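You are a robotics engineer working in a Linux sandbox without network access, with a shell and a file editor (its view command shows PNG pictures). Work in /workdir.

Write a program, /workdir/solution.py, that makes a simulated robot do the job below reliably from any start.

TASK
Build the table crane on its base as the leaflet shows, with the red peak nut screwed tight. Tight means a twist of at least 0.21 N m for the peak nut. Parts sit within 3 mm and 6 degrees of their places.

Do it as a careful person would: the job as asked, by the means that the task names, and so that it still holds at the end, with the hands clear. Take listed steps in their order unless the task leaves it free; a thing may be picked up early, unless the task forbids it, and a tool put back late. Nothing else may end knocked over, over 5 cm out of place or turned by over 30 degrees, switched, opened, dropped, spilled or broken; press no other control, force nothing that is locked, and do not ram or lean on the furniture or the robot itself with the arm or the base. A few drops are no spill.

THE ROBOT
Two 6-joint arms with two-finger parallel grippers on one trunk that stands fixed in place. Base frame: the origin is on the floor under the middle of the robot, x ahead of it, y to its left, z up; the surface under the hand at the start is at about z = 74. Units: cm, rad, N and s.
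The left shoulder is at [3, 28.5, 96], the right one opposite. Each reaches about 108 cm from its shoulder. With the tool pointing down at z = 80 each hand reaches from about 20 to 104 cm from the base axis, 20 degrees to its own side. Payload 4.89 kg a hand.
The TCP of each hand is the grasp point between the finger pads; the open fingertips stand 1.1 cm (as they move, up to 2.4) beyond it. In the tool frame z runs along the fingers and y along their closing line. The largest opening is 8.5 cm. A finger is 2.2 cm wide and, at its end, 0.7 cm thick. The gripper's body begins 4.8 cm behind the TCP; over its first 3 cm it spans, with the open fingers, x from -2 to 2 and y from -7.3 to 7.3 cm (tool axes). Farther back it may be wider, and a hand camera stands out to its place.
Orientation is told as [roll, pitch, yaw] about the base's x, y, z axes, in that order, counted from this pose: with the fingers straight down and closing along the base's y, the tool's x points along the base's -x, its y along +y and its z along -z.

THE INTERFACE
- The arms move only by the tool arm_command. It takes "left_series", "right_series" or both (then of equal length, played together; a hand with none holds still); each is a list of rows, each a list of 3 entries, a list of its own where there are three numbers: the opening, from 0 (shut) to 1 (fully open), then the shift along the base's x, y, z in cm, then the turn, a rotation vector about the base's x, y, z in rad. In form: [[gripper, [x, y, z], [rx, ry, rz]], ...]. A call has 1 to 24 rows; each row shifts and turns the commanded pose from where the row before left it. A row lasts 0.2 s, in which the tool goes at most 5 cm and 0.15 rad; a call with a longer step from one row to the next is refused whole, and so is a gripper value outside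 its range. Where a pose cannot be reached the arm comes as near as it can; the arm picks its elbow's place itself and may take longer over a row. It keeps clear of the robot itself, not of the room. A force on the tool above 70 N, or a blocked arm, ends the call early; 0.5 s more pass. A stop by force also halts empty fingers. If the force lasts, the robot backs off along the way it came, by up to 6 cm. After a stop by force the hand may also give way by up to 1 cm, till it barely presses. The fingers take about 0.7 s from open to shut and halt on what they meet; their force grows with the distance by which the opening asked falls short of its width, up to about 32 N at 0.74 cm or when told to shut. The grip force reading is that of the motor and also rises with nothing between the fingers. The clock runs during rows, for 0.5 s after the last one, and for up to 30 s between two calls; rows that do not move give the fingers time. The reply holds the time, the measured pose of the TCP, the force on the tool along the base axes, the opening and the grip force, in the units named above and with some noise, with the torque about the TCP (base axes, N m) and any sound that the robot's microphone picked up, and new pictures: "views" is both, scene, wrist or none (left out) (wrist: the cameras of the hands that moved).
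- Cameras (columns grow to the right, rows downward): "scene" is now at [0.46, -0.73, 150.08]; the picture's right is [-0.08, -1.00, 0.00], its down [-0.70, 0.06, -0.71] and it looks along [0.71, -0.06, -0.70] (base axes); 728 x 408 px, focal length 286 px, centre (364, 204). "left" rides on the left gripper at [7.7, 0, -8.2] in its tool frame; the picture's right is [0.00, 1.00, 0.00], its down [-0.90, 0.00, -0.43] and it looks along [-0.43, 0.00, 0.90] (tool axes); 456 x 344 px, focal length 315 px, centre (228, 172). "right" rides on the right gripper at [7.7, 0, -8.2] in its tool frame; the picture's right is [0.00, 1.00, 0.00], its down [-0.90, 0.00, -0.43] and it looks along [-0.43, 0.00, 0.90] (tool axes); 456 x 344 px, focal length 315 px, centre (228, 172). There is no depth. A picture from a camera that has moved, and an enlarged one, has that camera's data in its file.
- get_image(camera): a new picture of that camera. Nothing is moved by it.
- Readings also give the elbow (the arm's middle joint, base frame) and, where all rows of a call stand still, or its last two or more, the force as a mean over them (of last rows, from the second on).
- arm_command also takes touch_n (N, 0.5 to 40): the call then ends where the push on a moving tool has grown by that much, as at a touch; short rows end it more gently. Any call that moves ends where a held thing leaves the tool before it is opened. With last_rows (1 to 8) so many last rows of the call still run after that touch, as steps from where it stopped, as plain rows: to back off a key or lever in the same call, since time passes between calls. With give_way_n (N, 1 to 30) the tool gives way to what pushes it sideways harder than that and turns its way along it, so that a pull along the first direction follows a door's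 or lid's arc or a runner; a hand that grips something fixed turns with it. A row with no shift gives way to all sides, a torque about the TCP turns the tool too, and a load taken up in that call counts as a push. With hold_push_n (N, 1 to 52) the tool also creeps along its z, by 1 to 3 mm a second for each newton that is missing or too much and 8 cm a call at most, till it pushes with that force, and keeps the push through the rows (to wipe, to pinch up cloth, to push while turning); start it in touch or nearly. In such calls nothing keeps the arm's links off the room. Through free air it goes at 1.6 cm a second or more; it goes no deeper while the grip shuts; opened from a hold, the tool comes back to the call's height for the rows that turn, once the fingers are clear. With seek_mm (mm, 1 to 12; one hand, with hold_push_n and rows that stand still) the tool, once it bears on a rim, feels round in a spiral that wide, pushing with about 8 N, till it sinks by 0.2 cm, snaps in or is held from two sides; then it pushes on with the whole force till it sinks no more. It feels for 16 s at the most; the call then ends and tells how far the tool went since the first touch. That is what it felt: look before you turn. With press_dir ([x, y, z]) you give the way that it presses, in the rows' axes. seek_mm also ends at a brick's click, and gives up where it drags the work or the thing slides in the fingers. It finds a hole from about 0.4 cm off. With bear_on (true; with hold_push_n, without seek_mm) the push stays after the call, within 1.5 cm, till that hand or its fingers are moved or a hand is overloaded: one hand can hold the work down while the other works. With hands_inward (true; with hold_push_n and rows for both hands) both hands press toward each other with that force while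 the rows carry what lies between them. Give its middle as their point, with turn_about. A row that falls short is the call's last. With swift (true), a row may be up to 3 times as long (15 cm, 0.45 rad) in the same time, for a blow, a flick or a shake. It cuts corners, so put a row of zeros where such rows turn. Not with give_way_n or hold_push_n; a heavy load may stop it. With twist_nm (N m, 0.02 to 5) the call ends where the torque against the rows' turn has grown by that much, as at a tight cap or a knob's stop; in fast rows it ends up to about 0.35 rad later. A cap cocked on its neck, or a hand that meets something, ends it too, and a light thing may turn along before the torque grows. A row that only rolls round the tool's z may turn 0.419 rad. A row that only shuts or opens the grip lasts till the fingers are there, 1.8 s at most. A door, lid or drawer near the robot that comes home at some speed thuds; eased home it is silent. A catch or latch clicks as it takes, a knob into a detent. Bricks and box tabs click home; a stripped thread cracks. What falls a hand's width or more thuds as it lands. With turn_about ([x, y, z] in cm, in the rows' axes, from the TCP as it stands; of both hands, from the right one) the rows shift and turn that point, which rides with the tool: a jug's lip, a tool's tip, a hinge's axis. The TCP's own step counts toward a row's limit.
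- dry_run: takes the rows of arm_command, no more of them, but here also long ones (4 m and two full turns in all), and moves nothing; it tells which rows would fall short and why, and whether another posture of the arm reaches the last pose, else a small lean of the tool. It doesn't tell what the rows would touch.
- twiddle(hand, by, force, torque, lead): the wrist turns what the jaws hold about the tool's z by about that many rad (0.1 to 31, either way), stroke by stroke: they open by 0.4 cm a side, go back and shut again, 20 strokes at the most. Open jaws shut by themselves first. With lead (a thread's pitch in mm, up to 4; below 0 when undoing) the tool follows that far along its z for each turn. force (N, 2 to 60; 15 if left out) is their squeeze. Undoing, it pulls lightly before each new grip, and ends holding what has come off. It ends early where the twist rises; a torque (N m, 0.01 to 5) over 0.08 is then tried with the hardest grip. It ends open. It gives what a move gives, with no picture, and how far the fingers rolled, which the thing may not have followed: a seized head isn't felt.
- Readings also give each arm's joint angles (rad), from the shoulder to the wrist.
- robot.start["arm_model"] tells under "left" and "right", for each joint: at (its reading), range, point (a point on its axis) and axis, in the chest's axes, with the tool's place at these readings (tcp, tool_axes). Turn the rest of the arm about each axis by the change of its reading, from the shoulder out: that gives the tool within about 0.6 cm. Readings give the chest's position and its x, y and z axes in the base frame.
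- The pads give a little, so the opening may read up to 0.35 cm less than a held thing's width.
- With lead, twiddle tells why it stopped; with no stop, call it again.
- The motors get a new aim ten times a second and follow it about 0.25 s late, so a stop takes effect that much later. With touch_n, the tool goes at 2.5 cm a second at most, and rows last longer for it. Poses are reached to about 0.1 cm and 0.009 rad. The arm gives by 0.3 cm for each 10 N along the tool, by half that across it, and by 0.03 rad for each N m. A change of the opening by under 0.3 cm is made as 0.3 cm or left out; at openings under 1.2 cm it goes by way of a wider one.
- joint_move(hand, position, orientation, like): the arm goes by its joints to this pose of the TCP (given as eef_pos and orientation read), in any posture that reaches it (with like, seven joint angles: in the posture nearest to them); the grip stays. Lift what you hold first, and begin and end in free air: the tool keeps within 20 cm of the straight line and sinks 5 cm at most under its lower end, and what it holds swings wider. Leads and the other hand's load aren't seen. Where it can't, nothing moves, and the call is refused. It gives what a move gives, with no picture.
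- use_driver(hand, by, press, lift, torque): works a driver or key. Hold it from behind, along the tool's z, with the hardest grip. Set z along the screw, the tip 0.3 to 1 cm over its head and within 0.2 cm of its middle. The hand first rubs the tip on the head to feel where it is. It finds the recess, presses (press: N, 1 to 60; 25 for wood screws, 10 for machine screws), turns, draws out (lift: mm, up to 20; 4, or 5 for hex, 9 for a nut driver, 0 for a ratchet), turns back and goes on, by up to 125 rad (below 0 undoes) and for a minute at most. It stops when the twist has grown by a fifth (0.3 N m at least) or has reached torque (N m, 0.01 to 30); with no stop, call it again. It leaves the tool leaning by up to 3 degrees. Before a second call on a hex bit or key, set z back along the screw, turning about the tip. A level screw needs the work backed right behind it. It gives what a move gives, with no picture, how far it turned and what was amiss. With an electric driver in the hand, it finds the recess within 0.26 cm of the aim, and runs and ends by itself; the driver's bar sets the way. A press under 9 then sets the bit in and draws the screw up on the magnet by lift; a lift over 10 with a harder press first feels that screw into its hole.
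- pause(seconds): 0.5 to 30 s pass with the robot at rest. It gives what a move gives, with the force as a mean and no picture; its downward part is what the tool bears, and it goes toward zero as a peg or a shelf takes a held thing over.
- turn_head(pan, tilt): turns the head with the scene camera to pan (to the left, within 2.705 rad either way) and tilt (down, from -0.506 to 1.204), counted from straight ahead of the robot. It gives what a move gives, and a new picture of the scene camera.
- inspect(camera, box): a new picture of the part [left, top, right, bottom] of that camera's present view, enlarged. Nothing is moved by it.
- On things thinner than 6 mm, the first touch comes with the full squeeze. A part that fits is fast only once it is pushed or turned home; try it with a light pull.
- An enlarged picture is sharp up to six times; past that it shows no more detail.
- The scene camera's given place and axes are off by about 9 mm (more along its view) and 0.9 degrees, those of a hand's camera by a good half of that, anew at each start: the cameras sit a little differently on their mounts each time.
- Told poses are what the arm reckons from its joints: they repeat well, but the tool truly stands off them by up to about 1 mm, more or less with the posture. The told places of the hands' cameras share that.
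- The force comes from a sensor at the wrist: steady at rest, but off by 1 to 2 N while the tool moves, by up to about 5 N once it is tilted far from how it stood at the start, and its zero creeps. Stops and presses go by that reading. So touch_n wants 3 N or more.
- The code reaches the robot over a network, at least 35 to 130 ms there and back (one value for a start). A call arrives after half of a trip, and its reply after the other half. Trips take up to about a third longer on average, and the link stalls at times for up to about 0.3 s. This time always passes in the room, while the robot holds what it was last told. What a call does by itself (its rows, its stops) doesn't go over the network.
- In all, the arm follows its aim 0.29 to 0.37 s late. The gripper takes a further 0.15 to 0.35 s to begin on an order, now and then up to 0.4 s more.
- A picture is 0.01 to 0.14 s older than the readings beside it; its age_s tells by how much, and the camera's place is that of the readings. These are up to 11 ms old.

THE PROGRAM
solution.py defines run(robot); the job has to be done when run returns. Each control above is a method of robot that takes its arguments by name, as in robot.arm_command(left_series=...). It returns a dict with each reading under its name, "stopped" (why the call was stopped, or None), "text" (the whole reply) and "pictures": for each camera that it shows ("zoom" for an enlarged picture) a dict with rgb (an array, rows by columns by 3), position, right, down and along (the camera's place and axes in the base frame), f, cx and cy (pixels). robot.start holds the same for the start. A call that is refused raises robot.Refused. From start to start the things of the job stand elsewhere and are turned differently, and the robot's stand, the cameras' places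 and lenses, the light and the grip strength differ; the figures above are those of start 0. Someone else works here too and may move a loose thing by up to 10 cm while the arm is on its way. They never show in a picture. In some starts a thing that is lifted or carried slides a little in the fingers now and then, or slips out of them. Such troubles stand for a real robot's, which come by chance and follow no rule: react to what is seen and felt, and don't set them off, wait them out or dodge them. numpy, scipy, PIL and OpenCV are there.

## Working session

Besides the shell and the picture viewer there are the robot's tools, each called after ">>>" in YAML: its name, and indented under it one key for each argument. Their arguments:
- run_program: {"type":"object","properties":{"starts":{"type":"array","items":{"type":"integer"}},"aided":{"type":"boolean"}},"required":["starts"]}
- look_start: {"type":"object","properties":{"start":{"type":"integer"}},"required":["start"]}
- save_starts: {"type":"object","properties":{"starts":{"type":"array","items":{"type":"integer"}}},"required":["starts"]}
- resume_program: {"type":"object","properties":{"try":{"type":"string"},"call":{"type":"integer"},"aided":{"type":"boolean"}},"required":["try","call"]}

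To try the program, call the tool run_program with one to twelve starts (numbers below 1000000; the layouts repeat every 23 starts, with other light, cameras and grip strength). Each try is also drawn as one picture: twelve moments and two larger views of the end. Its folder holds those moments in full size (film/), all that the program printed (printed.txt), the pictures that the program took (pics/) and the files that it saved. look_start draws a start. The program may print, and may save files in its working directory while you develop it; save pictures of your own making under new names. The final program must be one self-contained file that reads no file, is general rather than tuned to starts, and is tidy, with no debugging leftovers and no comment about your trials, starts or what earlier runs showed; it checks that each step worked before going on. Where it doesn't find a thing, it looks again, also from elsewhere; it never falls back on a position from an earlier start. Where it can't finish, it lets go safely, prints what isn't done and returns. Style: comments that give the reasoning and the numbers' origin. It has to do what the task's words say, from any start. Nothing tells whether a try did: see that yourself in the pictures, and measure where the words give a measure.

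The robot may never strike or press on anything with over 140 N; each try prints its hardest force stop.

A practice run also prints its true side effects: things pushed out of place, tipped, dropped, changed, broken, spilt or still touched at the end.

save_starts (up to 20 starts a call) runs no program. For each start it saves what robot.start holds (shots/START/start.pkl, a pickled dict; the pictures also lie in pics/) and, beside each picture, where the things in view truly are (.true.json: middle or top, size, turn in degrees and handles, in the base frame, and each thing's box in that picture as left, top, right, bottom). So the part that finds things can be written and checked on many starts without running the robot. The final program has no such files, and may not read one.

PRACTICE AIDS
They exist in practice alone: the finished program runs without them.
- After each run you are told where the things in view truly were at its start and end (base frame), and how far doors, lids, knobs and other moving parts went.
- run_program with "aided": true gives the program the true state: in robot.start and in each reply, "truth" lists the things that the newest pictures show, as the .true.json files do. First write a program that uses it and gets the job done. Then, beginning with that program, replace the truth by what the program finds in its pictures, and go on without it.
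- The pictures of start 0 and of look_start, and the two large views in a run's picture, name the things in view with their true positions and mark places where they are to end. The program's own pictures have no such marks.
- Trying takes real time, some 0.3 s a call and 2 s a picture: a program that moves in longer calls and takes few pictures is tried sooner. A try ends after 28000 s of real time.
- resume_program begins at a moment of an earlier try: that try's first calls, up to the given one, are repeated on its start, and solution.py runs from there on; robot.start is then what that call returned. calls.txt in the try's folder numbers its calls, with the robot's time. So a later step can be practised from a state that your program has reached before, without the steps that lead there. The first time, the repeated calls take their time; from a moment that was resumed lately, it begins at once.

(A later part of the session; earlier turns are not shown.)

```bash
cd /workdir; ls; wc -l src/*.py; cat build.sh; cat src/a_head.py src/b_kit.py
```

```text
build.sh
dev
pics
runs
shots
solution.py
src
start0
tr.py
x.sh
   117 src/a_head.py
   222 src/b_kit.py
   145 src/c_body.py
   170 src/d_world.py
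    94 src/e_hand.py
   463 src/f_plan.py
   233 src/g_view.py
   242 src/h_search.py
   383 src/i_watch.py
   355 src/j_build.py
  2424 total
#!/bin/bash
# joins the sections into one program
cat /workdir/src/[a-z]_*.py > /workdir/dev/crane.py
"""Builds the table crane.

The hand cameras find the parts by fitting measured models of them to the
pictures.  A planner picks hand, grip and way for each part, and sets a part
down for a new grip where one grip can't serve both ends.  Each part is looked
at before it is taken, in the hand above its place, and again once it is there.

Units are cm, rad and N.  A pose is a 4 x 4 matrix in the robot's base frame.
"""
import collections
import functools
import itertools
import math

import cv2
import numpy as np
from scipy.optimize import least_squares
from scipy.spatial import ConvexHull
from scipy.spatial.transform import Rotation

UP = np.array([0., 0., 1.])
DEG = math.pi / 180


def note(*a):
    pass


class Trouble(Exception):
    """A step went wrong; the text says how."""
    weight = 1    # how much of the patience with one step it uses up


class Dropped(Trouble):
    """The part has left the fingers."""


class Changed(Trouble):
    """Something isn't where the plan has it."""


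class Stuck(Trouble):
    """Trying again is unlikely to help."""
    weight = 4


def first(pair):
    return pair[0]


# ------------------------------------------------------------ rigid motions

def unit(v):
    v = np.asarray(v, float)
    return v / np.maximum(np.linalg.norm(v, axis=-1, keepdims=True), 1e-12)


def length(v):
    return float(np.linalg.norm(v))


def turn(vector):
    """Rotation matrix of a rotation vector (or of a stack of them)."""
    return Rotation.from_rotvec(vector).as_matrix()


def turn_vector(R):
    return Rotation.from_matrix(R).as_rotvec()


def pose(p=(0, 0, 0), R=np.eye(3)):
    p, R = np.asarray(p, float), np.asarray(R, float)
    T = np.zeros(np.broadcast_shapes(p.shape[:-1], R.shape[:-2]) + (4, 4))
    T[..., :3, :3], T[..., :3, 3], T[..., 3, 3] = R, p, 1
    return T


def spin(angle):
    """Pose (or stack of poses) turned about z."""
    return pose(R=turn(np.multiply.outer(angle, UP)))


def inverse(T):
    R = np.swapaxes(T[..., :3, :3], -1, -2)
    return pose(-(R @ T[..., :3, 3:])[..., 0], R)


def apply(T, points):
    return np.asarray(points) @ np.swapaxes(T[..., :3, :3], -1, -2) + T[..., None, :3, 3]


def shifted(T, d):
    return pose(T[..., :3, 3] + d, T[..., :3, :3])


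def turned_about(T, point, R):
    return pose(point) @ pose(R=R) @ pose(-np.asarray(point)) @ T


def apart(A, B):
    """Distance and angle between two poses."""
    return length(A[:3, 3] - B[:3, 3]), length(turn_vector(A[:3, :3].T @ B[:3, :3]))


def lean(T):
    """Angle between a pose's z axis and the vertical."""
    return np.arccos(np.clip(T[..., 2, 2], -1, 1))


def swing(a, b):
    """The least rotation that takes the unit vector a to b."""
    axis = np.cross(a, b)
    if length(axis) < 1e-9:
        axis = np.cross(a, [.6, .8, 0])
    return turn(unit(axis) * math.acos(np.clip(np.dot(a, b), -1, 1)))


# ------------------------------------------------------------------ the kit

def outline(a, b, r, z):
    """Corners of a rectangle with half sides a, b and corner radius r, at height z."""
    if r >= max(a, b):
        t = (np.arange(24) + .5) * math.pi / 12
        xy = r * np.c_[np.cos(t), np.sin(t)]
    else:
        xy = []
        for k, (sx, sy) in enumerate([(1, 1), (-1, 1), (-1, -1), (1, -1)]):
            t = (k + np.linspace(0, 1, 4 if r else 1)) * math.pi / 2
            xy.append(np.c_[sx * (a - r) + r * np.cos(t), sy * (b - r) + r * np.sin(t)])
        xy = np.vstack(xy)
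    return np.c_[xy, np.full(len(xy), float(z))]


def block(z0, z1, a, b, r=0.):
    return [(z0, a, b, r), (z1, a, b, r)]


def lathe(*rings):
    return [(z, r, r, r) for z, r in rings]


def spread(half, step):
    """Evenly spread values from -half to half, at most step apart."""
    return np.linspace(-half, half, int(math.ceil(2 * half / step - 1e-6)) + 1)


def grid(*axes):
    return np.array(list(itertools.product(*axes)), float)


class Shape:
    """A kind of part: edges and colours for the cameras, solids and grips for the planner."""

    def __init__(self, name, turns, colour, step=.15):
        self.name, self.turns, self.colour, self.step = name, turns, colour, step
        # The motions that leave the part looking and fitting the same: so many turns about z.
        self.alike = spin(np.arange(turns) * 2 * math.pi / turns)
        self.round = turns > 4
        self.edges, self.pieces, self.hulls, self.prisms = [], [], [], []
        self.balls, self.faces = [], []

    def line(self, a, b, n1, n2, inner, weight=1.):
        """Sample points of an edge between two faces with the normals n1 and n2.  inner: how well it shows off the outline."""
        size = length(b - a)
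        n = max(1, round(size / self.step))
        for t in (np.arange(n) + .5) / n:
            self.edges.append(np.r_[a + t * (b - a), (b - a) / size, n1, n2, inner, weight * size / n])

    def body(self, profile, at=(0, 0), colour=None, drawn=1., opaque=True):
        """A convex piece; profile lists (z, half x, half y, corner radius) from below.  drawn: how much its edges count."""
        rings = [outline(a, b, r, z) + [*at, 0] for z, a, b, r in profile]
        sides = [unit(np.cross(np.roll(lo, -1, 0) - lo, hi - lo)) for lo, hi in zip(rings, rings[1:])]
        m = len(rings[0])
        if drawn:
            normals = [np.tile(-UP, (m, 1))] + sides + [np.tile(UP, (m, 1))]
            # A crease shows only by the light, and the less the flatter it is.
            for k, i in itertools.product(range(len(rings)), range(m)):
                n1, n2 = normals[k][i], normals[k + 1][i]
                self.line(rings[k][i], rings[k][(i + 1) % m], n1, n2, .6 * (1 - n1 @ n2), drawn)
                if k:
                    self.line(rings[k - 1][i], rings[k][i], sides[k - 1][i - 1], sides[k - 1][i], .6 * (m == 4), drawn)
        z0, z1 = profile[0][0], profile[-1][0]
        _, a, b, r = max(profile, key=lambda ring: ring[1])
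        half, middle = np.array([a, b, (z1 - z0) / 2]), np.array([*at, (z0 + z1) / 2])
        self.prisms.append(np.r_[middle, half, r])
        # Balls that fill the piece stand for it while it is carried.
        size = np.clip(half.min(), .1, .7)
        for p in grid(*[spread(max(h - size, 0), 1.) for h in half]):
            if prism_distance(p, half, r) < -.6 * size:
                self.balls.append(np.r_[middle + p, size + .1])
        corners = np.vstack(rings)
        self.pieces.append((corners, colour or self.colour))
        if opaque:
            self.hulls.append((np.unique(ConvexHull(corners).equations.round(5), axis=0), corners, colour or self.colour))
        return self

    def mark(self, ring, normal):
        """The edge of a hole or a mark in a flat face."""
        for p, q in zip(ring, np.roll(ring, -1, 0)):
            self.line(p, q, normal, normal, 1)
        return self

    def rim(self, z, a, b, r, at=(0, 0), normal=UP):
        return self.mark(outline(a, b, r, z) + [*at, 0], normal)

    def face(self, axis, middle, half, cost=0.):
        """A block (middle, half sizes) that the pads may take across the given axis."""
        self.faces.append((axis, np.array(middle, float), np.array(half, float), cost))
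        return self

    def likest(self, T, other):
        """Of the poses that are alike to T, the one that is turned most like another."""
        poses = T @ self.alike
        return poses[(poses[:, :3, :3] * other[:3, :3]).sum((1, 2)).argmax()]

    def finish(self, weight_at, *downs, reversible=False):
        """downs: for each way in which the part can lie, its direction that then points down; the usual one first."""
        self.edges, self.prisms, self.balls = np.reshape(self.edges, (-1, 14)), np.array(self.prisms), np.array(self.balls)
        corners = np.vstack([corners for corners, _ in self.pieces])
        self.corners = corners[ConvexHull(corners).vertices]
        self.middle = np.array(weight_at, float)
        self.radius = np.linalg.norm(self.corners - self.middle, axis=1).max()
        if reversible:
            self.alike = np.concatenate([self.alike, turned_about(self.alike, self.middle, turn([math.pi, 0, 0]))])
        # Quarter and half turns that leave about the same outline, so that a rough search can't tell them apart.
        low, high, self.lookalikes = corners.min(0), corners.max(0), [np.eye(4)]
        for R in Rotation.create_group('O').as_matrix():
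            T = turned_about(np.eye(4), (low + high) / 2, R)
            new = all(apart(self.likest(T, other), other)[1] > .1 for other in self.lookalikes)
            if new and np.allclose(np.abs(R) @ (high - low), high - low, rtol=.2):
                self.lookalikes.append(T)
        self.grips = list_grips(self)
        self.rests = np.array([self.lowered(down) for down in unit(downs)])
        self.downs = -(self.rests[:, None] @ self.alike)[..., 2, :3]
        return self

    def lowered(self, down):
        """The pose in which the part touches the plane z = 0, with this direction of it pointing down."""
        return pose((self.corners @ down).max() * UP, swing(down, -UP))

    def skin(self):
        """Points on the part's surface, about 0.25 cm apart."""
        points = []
        for *middle, a, b, c, r in self.prisms:
            cloud = grid(spread(a, .25), spread(b, .25), spread(c, .25))
            points.append(middle + cloud[np.abs(prism_distance(cloud, [a, b, c], r) + .08) < .13])
        return np.vstack(points)


def prism_distance(p, half, r):
    """Signed distance of points from an upright block with corner radius r, centred on 0."""
    q = np.abs(p) - half
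    qx, qy, qz = q[..., 0] + r, q[..., 1] + r, q[..., 2]
    side = np.hypot(np.maximum(qx, 0), np.maximum(qy, 0)) + np.minimum(np.maximum(qx, qy), 0) - r
    return np.hypot(np.maximum(side, 0), np.maximum(qz, 0)) + np.minimum(np.maximum(side, qz), 0)


def make_kit():
    """The kit's parts, as measured in close-ups.  Each origin lies where the part bears on the one below."""
    x, y = np.eye(3)[:2]

    def spigot(z):
        return block(z, z + 1, 1.5, 1.5, .2) + [(z + 1.2, 1.3, 1.3, .1)]

    base = Shape('base', 1, 'dark', .25).body(block(0, 1, 8, 6.5, .6))
    base.body(block(1, 1.6, 2.2, 2.2, .2), colour='orange').body(spigot(1.6), colour='orange')
    for at in grid((-5.8, 5.8), (-2.8, 2.8)):
        base.body(lathe((1, .3), (3.65, .3), (3.8, .2)), at, 'any')
    base.body(block(1, 1.01, 3.2, .15), (0, -6.2), 'yellow')
    base.face(0, (0, 0, 2.2), (1.5, 1.3, .4)).face(1, (0, 0, 2.2), (1.3, 1.5, .4)).finish((0, 0, .6), -UP)

    slab = Shape('slab', 2, 'stone').body(block(0, 1.6, 1.8, 4.5, .25))
    for at in ((0, -2.8), (0, 2.8)):
        slab.rim(0, .34, .34, .34, at, -UP).rim(1.6, .34, .34, .34, at)
    slab.face(0, (0, 0, .8), (1.8, 4.2, .8)).face(2, (0, 0, .8), (1.8, 4.2, .8), .5)
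    slab.finish((0, 0, .8), -UP, x, y, reversible=True)

    mast = Shape('mast', 4, 'orange').body(block(0, 5.4, 2.2, 2.2, .2)).body(spigot(5.4)).rim(0, 1.55, 1.55, .2, normal=-UP)
    mast.face(0, (0, 0, 3.9), (2.2, 2, 1.5)).finish((0, 0, 3), -UP, x, UP)

    deck = Shape('deck', 1, 'black').body(block(0, 1.3, 2.2, 2.2, .2)).body(lathe((1.3, 2.68), (1.7, 2.68)))
    deck.body(block(1.8, 2.3, 2.2, 3.8, .1), (0, -1.6))
    deck.body(lathe((2.3, .4), (5.35, .4), (5.5, .3)), colour='any')
    deck.body(lathe((2.3, .3), (3.7, .3), (3.8, .2)), (-1.4, 0), 'any')
    deck.body(block(2.3, 3.15, .7, .7, .15) + [(3.3, .55, .55, .1)], (0, -3.9))
    deck.face(0, (0, 0, 1.5), (2.68, .6, .2))
    deck.finish((0, -.5, 1.6), -UP, (.94, 0, -.33), (-.94, 0, -.33), (0, .94, -.33),
                (.86, 0, .51), (-.86, 0, .51), (0, .85, .53), (0, -.47, .88))

    jib = Shape('jib', 1, 'orange', .2).body(block(0, 2.2, 2.2, 1.5))
    jib.body(block(0, .4, 4.8, 1.8), (-7, 0)).body(block(.4, 1.2, 4, 1.8), (-7.8, 0))
    jib.body(block(0, 2.2, .2, 1.3), (15.9, 0)).body(block(0, 1, 1.5, 1.4), (17.5, 0))
    # The three chords are six-sided rods, which square bars match only roughly.
    for side, z in ((-1.1, .15), (1.1, .15), (0, 2.05)):
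        jib.body(block(z - .15, z + .15, 6.75, .155), (8.95, side), drawn=.3)
    jib.body(block(0, 1.5, 6.75, .9), (8.95, 0), 'any', drawn=0, opaque=False)
    jib.rim(1.2, 1.55, 1.35, 0, (-5.7, 0)).rim(1.2, .65, 1.45, 0, (-8.95, 0)).rim(1.2, .65, 1.45, 0, (-10.75, 0))
    for at, top, r in ((0, 2.2, .45), (-1.4, 2.2, .34), (17.5, 1, .8)):
        jib.rim(top, r, r, r, (at, 0)).rim(0, r, r, r, (at, 0), -UP)
    jib.face(1, (0, 0, 1.1), (2.2, 1.5, 1.1)).finish((2, 0, .8), -UP, y, -y, UP)

    nut = Shape('nut', 24, 'red', .1).body(lathe((0, .87), (.5, .87))).body(lathe((.5, 1.39), (1.6, 1.39)))
    nut.body(block(1.6, 3.6, .7, .7, .2), drawn=0, opaque=False)
    nut.body(lathe((3.6, 1), (3.8, 1), (4.4, .2))).rim(0, .45, .45, .45, normal=-UP)
    nut.face(1, (0, 0, 1.05), (.3, 1.39, .55)).finish((0, 0, 1.7), (.98, 0, .18), -UP)

    hook = Shape('hook', 24, 'yellow', .1).body(lathe((0, 1.2), (1.5, 1.2), (1.6, 1.1)))
    hook.body(lathe((-.9, .55), (-.7, .75), (0, .75))).body(lathe((-2.6, .11), (-.9, .11)), colour='any')
    hook.body(lathe((-3.8, .35), (-3.6, .55), (-2.8, .55), (-2.6, .35)))
    hook.body(lathe((-5, .5), (-3.8, .5)), colour='any', drawn=0, opaque=False)
    hook.face(1, (0, 0, .95), (.3, 1.2, .53)).finish((0, 0, .1), (.98, 0, -.17), UP)

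    winch = Shape('winch', 2, 'blue', .1).body([(0, 1.4, 1.2, .1)] + block(.1, 1.2, 1.5, 1.3, .2))
    for side in (-1.15, 1.15):
        winch.body(block(1.2, 2.9, 1.1, .15) + [(3, 1.02, .07, 0)], (0, side))
    winch.body(block(1.3, 2.8, .7, 1), colour='any', drawn=0)
    winch.face(1, (0, 0, 2.1), (1.1, 1.3, .9)).face(0, (0, 0, .65), (1.5, 1.1, .55), .3)
    winch.finish((0, 0, 1.3), -UP, y, (.97, 0, .23), UP)

    cab = Shape('cab', 2, 'white', .1).body(block(0, 2.89, 1.5, 1.4, .25) + [(3, 1.39, 1.29, .14)])
    cab.rim(0, .75, .75, .15, normal=-UP)
    for side in (1, -1):
        cab.mark(outline(1.03, .56, 0, 1.5 * side)[:, [2, 0, 1]] + 2.01 * UP, side * x)
        cab.mark(outline(1.13, .56, 0, 1.4 * side)[:, [0, 2, 1]] + 2.01 * UP, side * y)
    cab.face(0, (0, 0, 1.9), (1.5, 1.15, 1)).face(1, (0, 0, 1.9), (1.25, 1.4, 1)).finish((0, 0, 1.5), -UP, x, y, UP)

    weight = Shape('counterweight', 2, 'stone', .1)
    weight.body([(0, .52, 1.32, .05)] + block(.08, 2.92, .6, 1.4, .1) + [(3, .52, 1.32, .05)])
    weight.face(1, (0, 0, 2), (.5, 1.4, .9)).face(0, (0, 0, 2), (.6, 1.3, .9), .2)
    weight.finish((0, 0, 1.5), -UP, x, y, reversible=True)

    # The hook's stand is screwed to the table.
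    stand = Shape('stand', 4, 'dark').body(block(0, 5.3, 2, 2, .4)).rim(5.3, .85, .85, .85).finish((0, 0, 2.65), -UP)
    # An A3 sheet, with a margin at its sides; it leans back by 16 degrees or a little more.
    leaflet = Shape('leaflet', 1, 'any').body(block(-1, 30, 1.5, 22.5), (1.5, 0), drawn=0).finish((1.5, 0, 15), -UP)
    return {s.name: s for s in (leaflet, base, mast, jib, deck, stand, slab, cab, winch, nut, hook, weight)}
```

```bash
cd /workdir; cat src/c_body.py src/d_world.py src/e_hand.py
```

```text
# --------------------------------------------------------- the robot's body

FULL_GAP = 8.53    # the gap that the fingers read when told to open fully
SLACK = .5         # room between each pad and the part as the fingers go round it
# Fingers straight down, closing along the base's y: the zero of the told orientations.
FINGERS_DOWN = np.diag([-1., 1., -1.])


def fingertip(gap):
    """How far the tips stand beyond the TCP.  Each finger swings on a link of 5.7 cm."""
    return math.sqrt(5.7 ** 2 - (gap / 2 - .6) ** 2) - 3.28


def chain(a, b, radius, xs=(0,)):
    """Balls along a link from a to b, given as (y, z) in the tool frame."""
    steps = np.linspace(0, 1, int(math.dist(a, b) / (1.3 * radius)) + 2)
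    return [(x, *(np.array(a) * (1 - t) + np.array(b) * t), radius) for t in steps for x in xs]


def pad_balls(gap):
    """Balls (x, y, z, radius) that fill both pads: 2.2 wide, 3.75 long, 0.7 thick at the end and 1 behind it."""
    y, tip = gap / 2, fingertip(gap)
    one = np.array(chain((y + .37, tip - .33), (y + .37, tip - .6), .37, (-.77, -.26, .26, .77))
                   + chain((y + .52, tip - 1.1), (y + .55, tip - 3.5), .52, (-.62, 0, .62)))
    return np.vstack([one, one * [1, -1, 1, 1]])


def gripper_balls(gap):
    """Balls that fill the rest of the gripper, measured in side views of it."""
    y, tip = gap / 2, fingertip(gap)
    knuckle, corner = (y + .65, tip - 4.3), (y + 2.4, tip - 4.8)
    elbow = (5.4 + .11 * gap, -6.1 - .28 * gap)
    one = np.array(chain(knuckle, (1.3, -7.6), .65, (-1.3, 0, 1.3)) + chain(knuckle, corner, .7, (-.7, .7))
                   + chain(corner, elbow, .8, (-1, 0, 1)) + chain(elbow, (3, -8.3), .9))
    palm = [(x, y, -5.9, 1.15) for x in (-.9, .9) for y in (-1.5, 0, 1.5)] + [(0, -2, -8, 2.2), (0, 2, -8, 2.2)]
    barrel = [(2.3 * math.cos(t), 2.3 * math.sin(t), -11, 1.6) for t in np.arange(8) * math.pi / 4]
    barrel += [(0, 0, z, 4.2) for z in (-14, -17, -20)]
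    cameras = [(8.3, 0, -9.5, 2.1), (5.5, 0, -11.3, 1.2)] + [(-4.3, y, z, 1.4) for y in (-.8, .8) for z in (-9, -11)]
    return np.vstack([one, one * [1, -1, 1, 1], palm, barrel, cameras])


class Grip:
    """A way to hold a part: the tool's pose in the part's frame."""

    def __init__(self, tool, width, cost):
        self.tool, self.width, self.cost = tool, width, cost
        self.pitch = math.acos(np.clip(-tool[2, 2], -1, 1))
        self.open = width + 2 * SLACK


def list_grips(shape):
    """Grips on each pair of faces, from all sides and at several depths."""
    grips = []
    for axis, middle, half, cost in shape.faces:
        width, tip = 2 * half[axis], fingertip(2 * half[axis])
        spots = middle + grid(*[[0] if k == axis else spread(half[k] - .05, .12) for k in range(3)])
        # A good grip has 3.5 cm^2 of the face under the pads, or all of a smaller one.
        size = 4 * np.prod(half) / half[axis]
        enough = min(3.5 / size, 1)
        balls = np.vstack([pad_balls(width + 2 * SLACK), gripper_balls(width)])
        start = -UP if axis < 2 else np.array([1., 0, 0])
        # A half turn of the part stands in for a half turn of the hand.
        signs = (1,) if shape.turns > 1 and axis < 2 else (1, -1)
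        for sign, angle in itertools.product(signs, np.arange(-170, 181, 10) * DEG):
            y = sign * np.eye(3)[axis]
            z = turn(angle * y) @ start
            R = np.c_[np.cross(y, z), y, z]
            # The small round parts need the pads off centre, to keep their corners off the table when tilted.
            slides = (0, -.35, .35) if shape.round and 25 * DEG < abs(angle) < 65 * DEG else (0,)
            for depth, slide in itertools.product((1.3, .9, .55, .25, 0, -.3), slides):
                tool = pose(middle + R @ [slide, 0, depth - tip], R)
                local = apply(inverse(tool), spots)
                under = (np.abs(local[:, 0]) < 1.1) & (local[:, 2] < tip) & (local[:, 2] > tip - 3.75)
                share = min(under.mean() / enough, 1)
                if share < (.7 if size < 1.3 else .37):
                    continue
                points = apply(tool, balls[:, :3])
                if min((prism_distance(points - p[:3], p[3:6], p[6]) - balls[:, 3]).min() for p in shape.prisms) > .25:
                    # Seen along its axis, a round part doesn't show how it leans in the fingers.
                    blind = shape.round and abs(unit(apply(tool, [[7.7, 0, -8.2]])[0] - middle)[2]) > .9
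                    grips.append(Grip(tool, width, cost + 1 - share + .05 * abs(depth - .9) + .1 * abs(slide) + .6 * blind))
    return grips


class Arm:
    """The arm's links, from the robot's own model.  The elbow stays up and the wrist points outward."""

    def __init__(self, start, side):
        model, chest = start['arm_model'][side], np.array(start['chest position'])
        root, shoulder, _, elbow, wrist1, wrist2, wrist3 = np.array(model['point']) + chest
        across = np.array(model['axis'][1])
        self.root = root
        self.offsets = [(p - root) @ across for p in (shoulder, elbow, wrist2)]
        self.upper = length(np.cross(elbow - shoulder, across))
        self.fore = length(np.cross(wrist1 - elbow, across))
        z = np.array(model['tool_axes'][2])
        self.wrist = length(np.cross(wrist3 - wrist2, z))
        self.hand = (np.array(model['tcp']) + chest - wrist2) @ z
        self.roll_limit = model['range'][6][1] - .08

    def frame(self, p, z):
        """For tools at p pointing along z: the wrist's centre, the arm plane's normal, the wrist link's direction."""
        centre = p - self.hand * z
        d = centre - self.root
        far = np.maximum(np.hypot(d[:, 0], d[:, 1]), 20)
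        heading = np.arctan2(d[:, 1], d[:, 0]) - np.arcsin(self.offsets[2] / far)
        across = np.c_[-np.sin(heading), np.cos(heading), 0 * heading]
        return centre, across, unit(np.cross(z, across))

    def rolls(self, T):
        """The last joint's angle: zero with the camera on the robot's side."""
        link = self.frame(T[:, :3, 3], T[:, :3, 2])[2]
        return np.arctan2((link * T[:, :3, 1]).sum(1), -(link * T[:, :3, 0]).sum(1))

    def tools(self, p, z, roll):
        link = self.frame(p, z)[2]
        side = np.cross(link, z)
        c, s = np.cos(roll)[:, None], np.sin(roll)[:, None]
        return pose(p, np.stack([s * side - c * link, c * side + s * link, z], 2))

    def spare(self, T):
        """How much farther the arm could stretch; negative also where the wrist can't take the pose."""
        centre, across, link = self.frame(T[:, :3, 3], T[:, :3, 2])
        span = np.linalg.norm(centre - self.wrist * link - self.offsets[2] * across - self.root, axis=1)
        # Within 30 degrees of the plane's normal the wrist swings wildly for small turns of the tool.
        wrist_ok = (np.abs((T[:, :3, 2] * across).sum(1)) < .87) & (np.abs(self.rolls(T)) < self.roll_limit)
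        return np.where(wrist_ok & (span > 25), self.upper + self.fore - span, -1.)

    def balls(self, T):
        """Centres (poses x balls x 3) and radii of balls that cover the arm from the elbow to the wrist."""
        centre, across, link = self.frame(T[:, :3, 3], T[:, :3, 2])
        second = centre - self.wrist * link
        first = second + (self.offsets[1] - self.offsets[2]) * across
        shoulder = self.root + self.offsets[1] * across
        span = np.linalg.norm(first - shoulder, axis=1, keepdims=True)
        out = (first - shoulder) / span
        along = np.minimum((span ** 2 + self.upper ** 2 - self.fore ** 2) / (2 * span), self.upper)
        elbow = shoulder + along * out + np.sqrt(self.upper ** 2 - along ** 2) * np.cross(out, across)
        inward = unit(second - first)
        centres = [centre, centre - 2.5 * T[:, :3, 2], centre - 5 * link, second, second - 2.5 * link,
                   first - 2.5 * inward, first + 4 * inward, first + 8 * inward]
        centres += [first + t * (elbow - first) for t in np.linspace(0, 1, 10)]
        return np.stack(centres, 1), np.r_[np.full(8, 4.8), np.linspace(4.8, 5.5, 9), 7.5]


# ------------------------------------------------- the table and what is on it

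class Step:
    """One part of the crane: its kind, the earlier part that takes it, and its place in that part's frame."""

    def __init__(self, name, on, at, depth, push):
        self.name, self.on, self.at = name, on, np.array(at, float)
        self.depth = depth    # how far it slides from the first possible touch to its seat
        self.push = push      # the force to seat it with; none beside the tower's axis, where 1 N would tip the tower


# The leaflet's order.  The base is part 0; its x runs along the jib, its FRONT stripe is at -y.
# Winch, cab and hook share one picture.  The hook comes last of them, as it needs the others' weight to balance it.
STEPS = [Step('slab', 0, (5.8, 0, 1), 2.8, 12), Step('slab', 0, (-5.8, 0, 1), 2.8, 12),
         Step('slab', 0, (5.8, 0, 2.6), 1.2, 12), Step('slab', 0, (-5.8, 0, 2.6), 1.2, 12),
         Step('mast', 0, (0, 0, 1.6), 1.2, 12), Step('mast', 5, (0, 0, 5.4), 1.2, 10), Step('mast', 6, (0, 0, 5.4), 1.2, 10),
         Step('deck', 7, (0, 0, 5.4), 1.2, 10), Step('jib', 8, (0, 0, 2.3), 3.2, 8), Step('nut', 9, (0, 0, 2.2), 1, 3),
         Step('winch', 9, (-5.7, 0, .4), .8, 0), Step('cab', 8, (0, -3.9, 2.3), 1, 0), Step('hook', 9, (17.5, 0, 1), 5, 0),
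         Step('counterweight', 9, (-8.95, 0, .4), .8, 0), Step('counterweight', 9, (-10.75, 0, .4), .8, 0)]
COUNTS = collections.Counter(['base', 'stand'] + [step.name for step in STEPS])
JIB, NUT = 9, 10    # their numbers in the crane
SEATED = .35        # under half of the shallowest fit's depth
THREAD = .75        # the nut meets its thread this far above its seat


def heading(T):
    return math.atan2(T[1, 0], T[0, 0])


def upright(T, z=None):
    """A pose without its lean; at another height, if one is given."""
    return shifted(spin(heading(T)), np.r_[T[:2, 3], T[2, 3] if z is None else z])


def seat(step, below):
    """A step's pose on the part below: upright, whatever that part's slight lean."""
    return shifted(spin(heading(below)), apply(below, step.at[None])[0])


def last_turn(shape):
    """The number of the last step that could want a part of this kind."""
    return max(number for number, step in enumerate(STEPS, 1) if step.name == shape.name)


class Thing:
    """One part, where it is believed to be."""

    def __init__(self, shape, T, resting=True):
        self.shape, self.pose = shape, T
        self.resting = resting    # it lies flat on the table or in its place, as against leaning on something
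        self.vague = False        # its pose is a guess, or a proper grip on it keeps failing

    @property
    def bottom(self):
        return apply(self.pose, self.shape.corners)[:, 2].min()

    @property
    def middle(self):
        return apply(self.pose, self.shape.middle[None])[0]

    @property
    def balls(self):
        return apply(self.pose, self.shape.balls[:, :3])[None], self.shape.balls[:, 3]


class World:
    def __init__(self, table):
        self.table = table
        self.kit = make_kit()
        self.things = []
        self.crane = []                  # the base and the parts built on it, in order
        self.spots = np.zeros((0, 2))    # places on the table where a part may be set down

    def all(self, name):
        return [t for t in self.things if t.shape.name == name]

    def loose(self, name=None):
        return [t for t in self.things if t.shape.grips and t not in self.crane and name in (None, t.shape.name)]

    def others(self, *things):
        return [t for t in self.things if t not in things]

    def foreseen(self, base=None):
        """The whole crane as it will stand; on the base where it is, or on one at another pose."""
        parts = list(self.crane) if base is None else [Thing(self.kit['base'], base)]
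        for step in STEPS[len(parts) - 1:]:
            parts.append(Thing(self.kit[step.name], seat(step, parts[step.on].pose)))
        return parts

    @property
    def step(self):
        """The step that comes next; None once all are done."""
        return STEPS[len(self.crane) - 1] if 0 < len(self.crane) <= len(STEPS) else None

    @property
    def place(self):
        return seat(self.step, self.crane[self.step.on].pose)

    def adopt(self, thing):
        """Counts a part as built in, if it sits in the next step's place.  Gives whether it does."""
        name, place = thing.shape.name, self.place
        T = thing.shape.likest(thing.pose, place)
        aside, height = length(T[:2, 3] - place[:2, 3]), T[2, 3] - place[2, 3]
        askew = lean(T) if thing.shape.round else apart(T, place)[1]
        if name != self.step.name or askew > 5 * DEG or aside > SEATED or not -SEATED < height < SEATED + THREAD * (name == 'nut'):
            return False
        # The jib hangs a little askew until the nut is tight; the other parts sit level.
        thing.pose = T if name == 'jib' else upright(T, None if name == 'nut' else place[2, 3])
        thing.resting = True
        self.crane.append(thing)
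        return True

    def lay(self, shape, T):
        """A loose part at T.  If that is about one of its rests on the table, it is set right on the table."""
        thing = Thing(shape, T)
        # A round part's rests are listed 15 degrees apart round its axis.
        flat = (shape.downs @ -T[2, :3]).max() > math.cos((9 if shape.round else 4) * DEG)
        thing.resting = flat and abs(thing.bottom - self.table) < .35
        if thing.resting and lean(shape.likest(T, np.eye(4))) < 4 * DEG:
            thing.pose = upright(shape.likest(T, np.eye(4)))
        thing.pose = shifted(thing.pose, thing.resting * (self.table - thing.bottom) * UP)
        return thing

    def awkward(self):
        """The loose parts that lean or lie on something, or are where the crane is to stand; the topmost first."""
        crane = self.foreseen()
        things = [t for t in self.loose() if t.vague or not t.resting or self.part_room(t, crane[:last_turn(t.shape) + 1]) < .3]
        return sorted(things, key=lambda t: -t.bottom - .5 * t.middle[2])

    def shift(self, thing, T):
        """Gives a thing a new pose, and takes along what is built on it."""
        change, thing.pose = T @ inverse(thing.pose), T
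        for step, part in zip(STEPS, self.crane[1:]):
            if self.crane[step.on] is thing:
                self.shift(part, change @ part.pose)

    def room(self, points, radii, things, floor=0.):
        """For each set of balls (sets x balls x 3), its least distance, up to 3 cm, from the things and from a floor over the table."""
        # The table's height is known best of all, so room above it counts double.
        room = np.minimum(2 * (points[..., 2] - radii - self.table - np.reshape(floor, (-1, 1))) - .15, 3)
        for thing in things:
            near = np.linalg.norm(points - thing.middle, axis=-1) < thing.shape.radius + radii + 3
            if near.any():
                prisms = thing.shape.prisms
                local = apply(inverse(thing.pose), points[near])[:, None] - prisms[:, :3]
                distance = prism_distance(local, prisms[:, 3:6], prisms[:, 6]).min(1)
                room[near] = np.minimum(room[near], distance - np.broadcast_to(radii, near.shape)[near])
        return room.min(-1)

    def part_room(self, thing, things):
        return self.room(*thing.balls, things, -9)[0]

    def hand_room(self, arm, tools, gap, things, load=None, floor=0.):
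        """The least room round the arm and its load (balls in the tool frame) for each tool pose."""
        if len(tools) > 200:
            return np.concatenate([self.hand_room(arm, tools[k:k + 200], gap, things, load, np.resize(floor, len(tools))[k:k + 200])
                                   for k in range(0, len(tools), 200)])
        # The farther from the pads, the less exact the model; the balls grow by that doubt.
        balls = [pad_balls(gap), gripper_balls(gap) + [0, 0, 0, .25]]
        balls = np.vstack(balls if load is None else balls + [load])
        centres, radii = arm.balls(tools)
        points = np.concatenate([apply(tools, balls[:, :3]), centres], 1)
        return self.room(points, np.r_[balls[:, 3], radii + .7], things, floor)


def carried(shape, tool_in_part):
    """The balls of a held part, in the tool frame."""
    return np.c_[apply(inverse(tool_in_part), shape.balls[:, :3]), shape.balls[:, 3]]


# ------------------------------------------------------------------- a hand

ROW_CM, ROW_RAD = 4.6, .138    # a little under what a row may do


def line(A, B):
    """Poses from A to B, finely spaced, along a straight line and about one axis."""
    distance, angle = apart(A, B)
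    t = np.linspace(0, 1, int(max(distance / .5, angle / .015)) + 2)[:, None]
    R = turn(t * turn_vector(B[:3, :3] @ A[:3, :3].T)) @ A[:3, :3]
    return pose(A[:3, 3] * (1 - t) + B[:3, 3] * t, R)


def row_poses(leg, slow=1.):
    """Picks the rows' ends from finely spaced poses.  The first and last row are short: the arm lags and would cut corners."""
    turns = np.linalg.norm(turn_vector(leg[1:, :3, :3] @ np.swapaxes(leg[:-1, :3, :3], 1, 2)), axis=1)
    shifts = np.linalg.norm(np.diff(leg[:, :3, 3], axis=0), axis=1)
    clock = np.r_[0, np.cumsum(np.maximum(shifts / ROW_CM, turns / ROW_RAD) * slow + 1e-9)]
    if clock[-1] < .35:
        return leg[-1:]
    shares = np.r_[.35, np.ones(max(0, math.ceil(clock[-1] - .7))), .35]
    poses = []
    for at in np.interp(np.cumsum(shares) / shares.sum() * clock[-1], clock, np.arange(len(leg))):
        i = min(int(at), len(leg) - 2)
        A, B, t = leg[i], leg[i + 1], at - i
        poses.append(pose(A[:3, 3] * (1 - t) + B[:3, 3] * t, turn(t * turn_vector(B[:3, :3] @ A[:3, :3].T)) @ A[:3, :3]))
    return np.array(poses)


class Hand:
    def __init__(self, robot, side):
        self.robot, self.side = robot, side
        self.arm = Arm(robot.start, side)
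        # Where it waits: beside its shoulder, high up, out of the other arm's way.
        self.rest = self.arm.tools(np.array([[42, 48 if side == 'left' else -48, 108.]]), -UP[None], np.zeros(1))[0]
        self.opening = 1.
        self.holds = None    # the part in the fingers
        self.grip = None     # the tool's pose in that part's frame
        self.width = 0.      # the part's width between the pads
        self.offset = np.zeros(3)    # from its told position to the true one
        self.read(robot.start)
        picture = robot.start['pictures'][side]
        # Pixel centres lie half a pixel off the told coordinates.
        self.lens = picture['f'], np.array([picture['cx'], picture['cy']]) - .5, np.array(picture['rgb'].shape[1::-1])
        axes = Rotation.from_matrix(np.array([picture[k] for k in ('right', 'down', 'along')]).T).as_matrix()
        self.mount = inverse(self.tool) @ pose(picture['position'], axes)
        self.white = np.full(3, 150, np.float32)    # what the table's green last made of white

    def look(self):
        rgb = self.robot.get_image(camera=self.side)['pictures'][self.side]['rgb']
        return View(self, self.tool, self.gap).expose(rgb)

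    def read(self, reply):
        R = Rotation.from_euler('xyz', reply[self.side + '_orientation']).as_matrix()
        self.tool = pose(reply[self.side + '_eef_pos'] + self.offset, R @ FINGERS_DOWN)
        self.gap = reply[self.side + '_finger_gap']
        self.force = np.array(reply[self.side + '_wrist_force'])
        if self.holds:
            self.holds.pose = self.tool @ inverse(self.grip)
        return reply

    def rows(self, rows, **options):
        """Runs rows of (shift, turn); tells why they were stopped, if they were."""
        series = [[self.opening, [float(x) for x in shift], [float(x) for x in angle]] for shift, angle in rows]
        reply = self.read(self.robot.arm_command(**{self.side + '_series': series}, **options))
        if self.holds and (self.gap < .5 or 'left the tool' in (reply['stopped'] or '')):
            raise Dropped('the %s has left the fingers' % self.holds.shape.name)
        return reply['stopped']

    def follow(self, legs, slow=1., **options):
        """Moves along the legs.  A row of rest at the end lets the arm settle on its aim."""
        poses = np.concatenate([row_poses(leg, slow) for leg in legs] + [legs[-1][-1:]])
        before = np.concatenate([legs[0][:1], poses[:-1]])
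        rows = list(zip(poses[:, :3, 3] - before[:, :3, 3],
                        turn_vector(poses[:, :3, :3] @ np.swapaxes(before[:, :3, :3], 1, 2))))
        for part in np.array_split(np.arange(len(rows)), math.ceil(len(rows) / 24)):
            stopped = self.rows([rows[i] for i in part], **options)
            if stopped:
                return stopped
        return None

    def straight(self, T, slow=1., **options):
        return self.follow([line(self.tool, T)], slow, **options)

    @property
    def load(self):
        return carried(self.holds.shape, self.grip) if self.holds else None

    def set_gap(self, gap):
        """Sets the fingers and waits for them.  A gap of 0 grips with full force."""
        self.opening = min(gap / FULL_GAP, 1.)
        self.rows([(np.zeros(3), np.zeros(3))])
```

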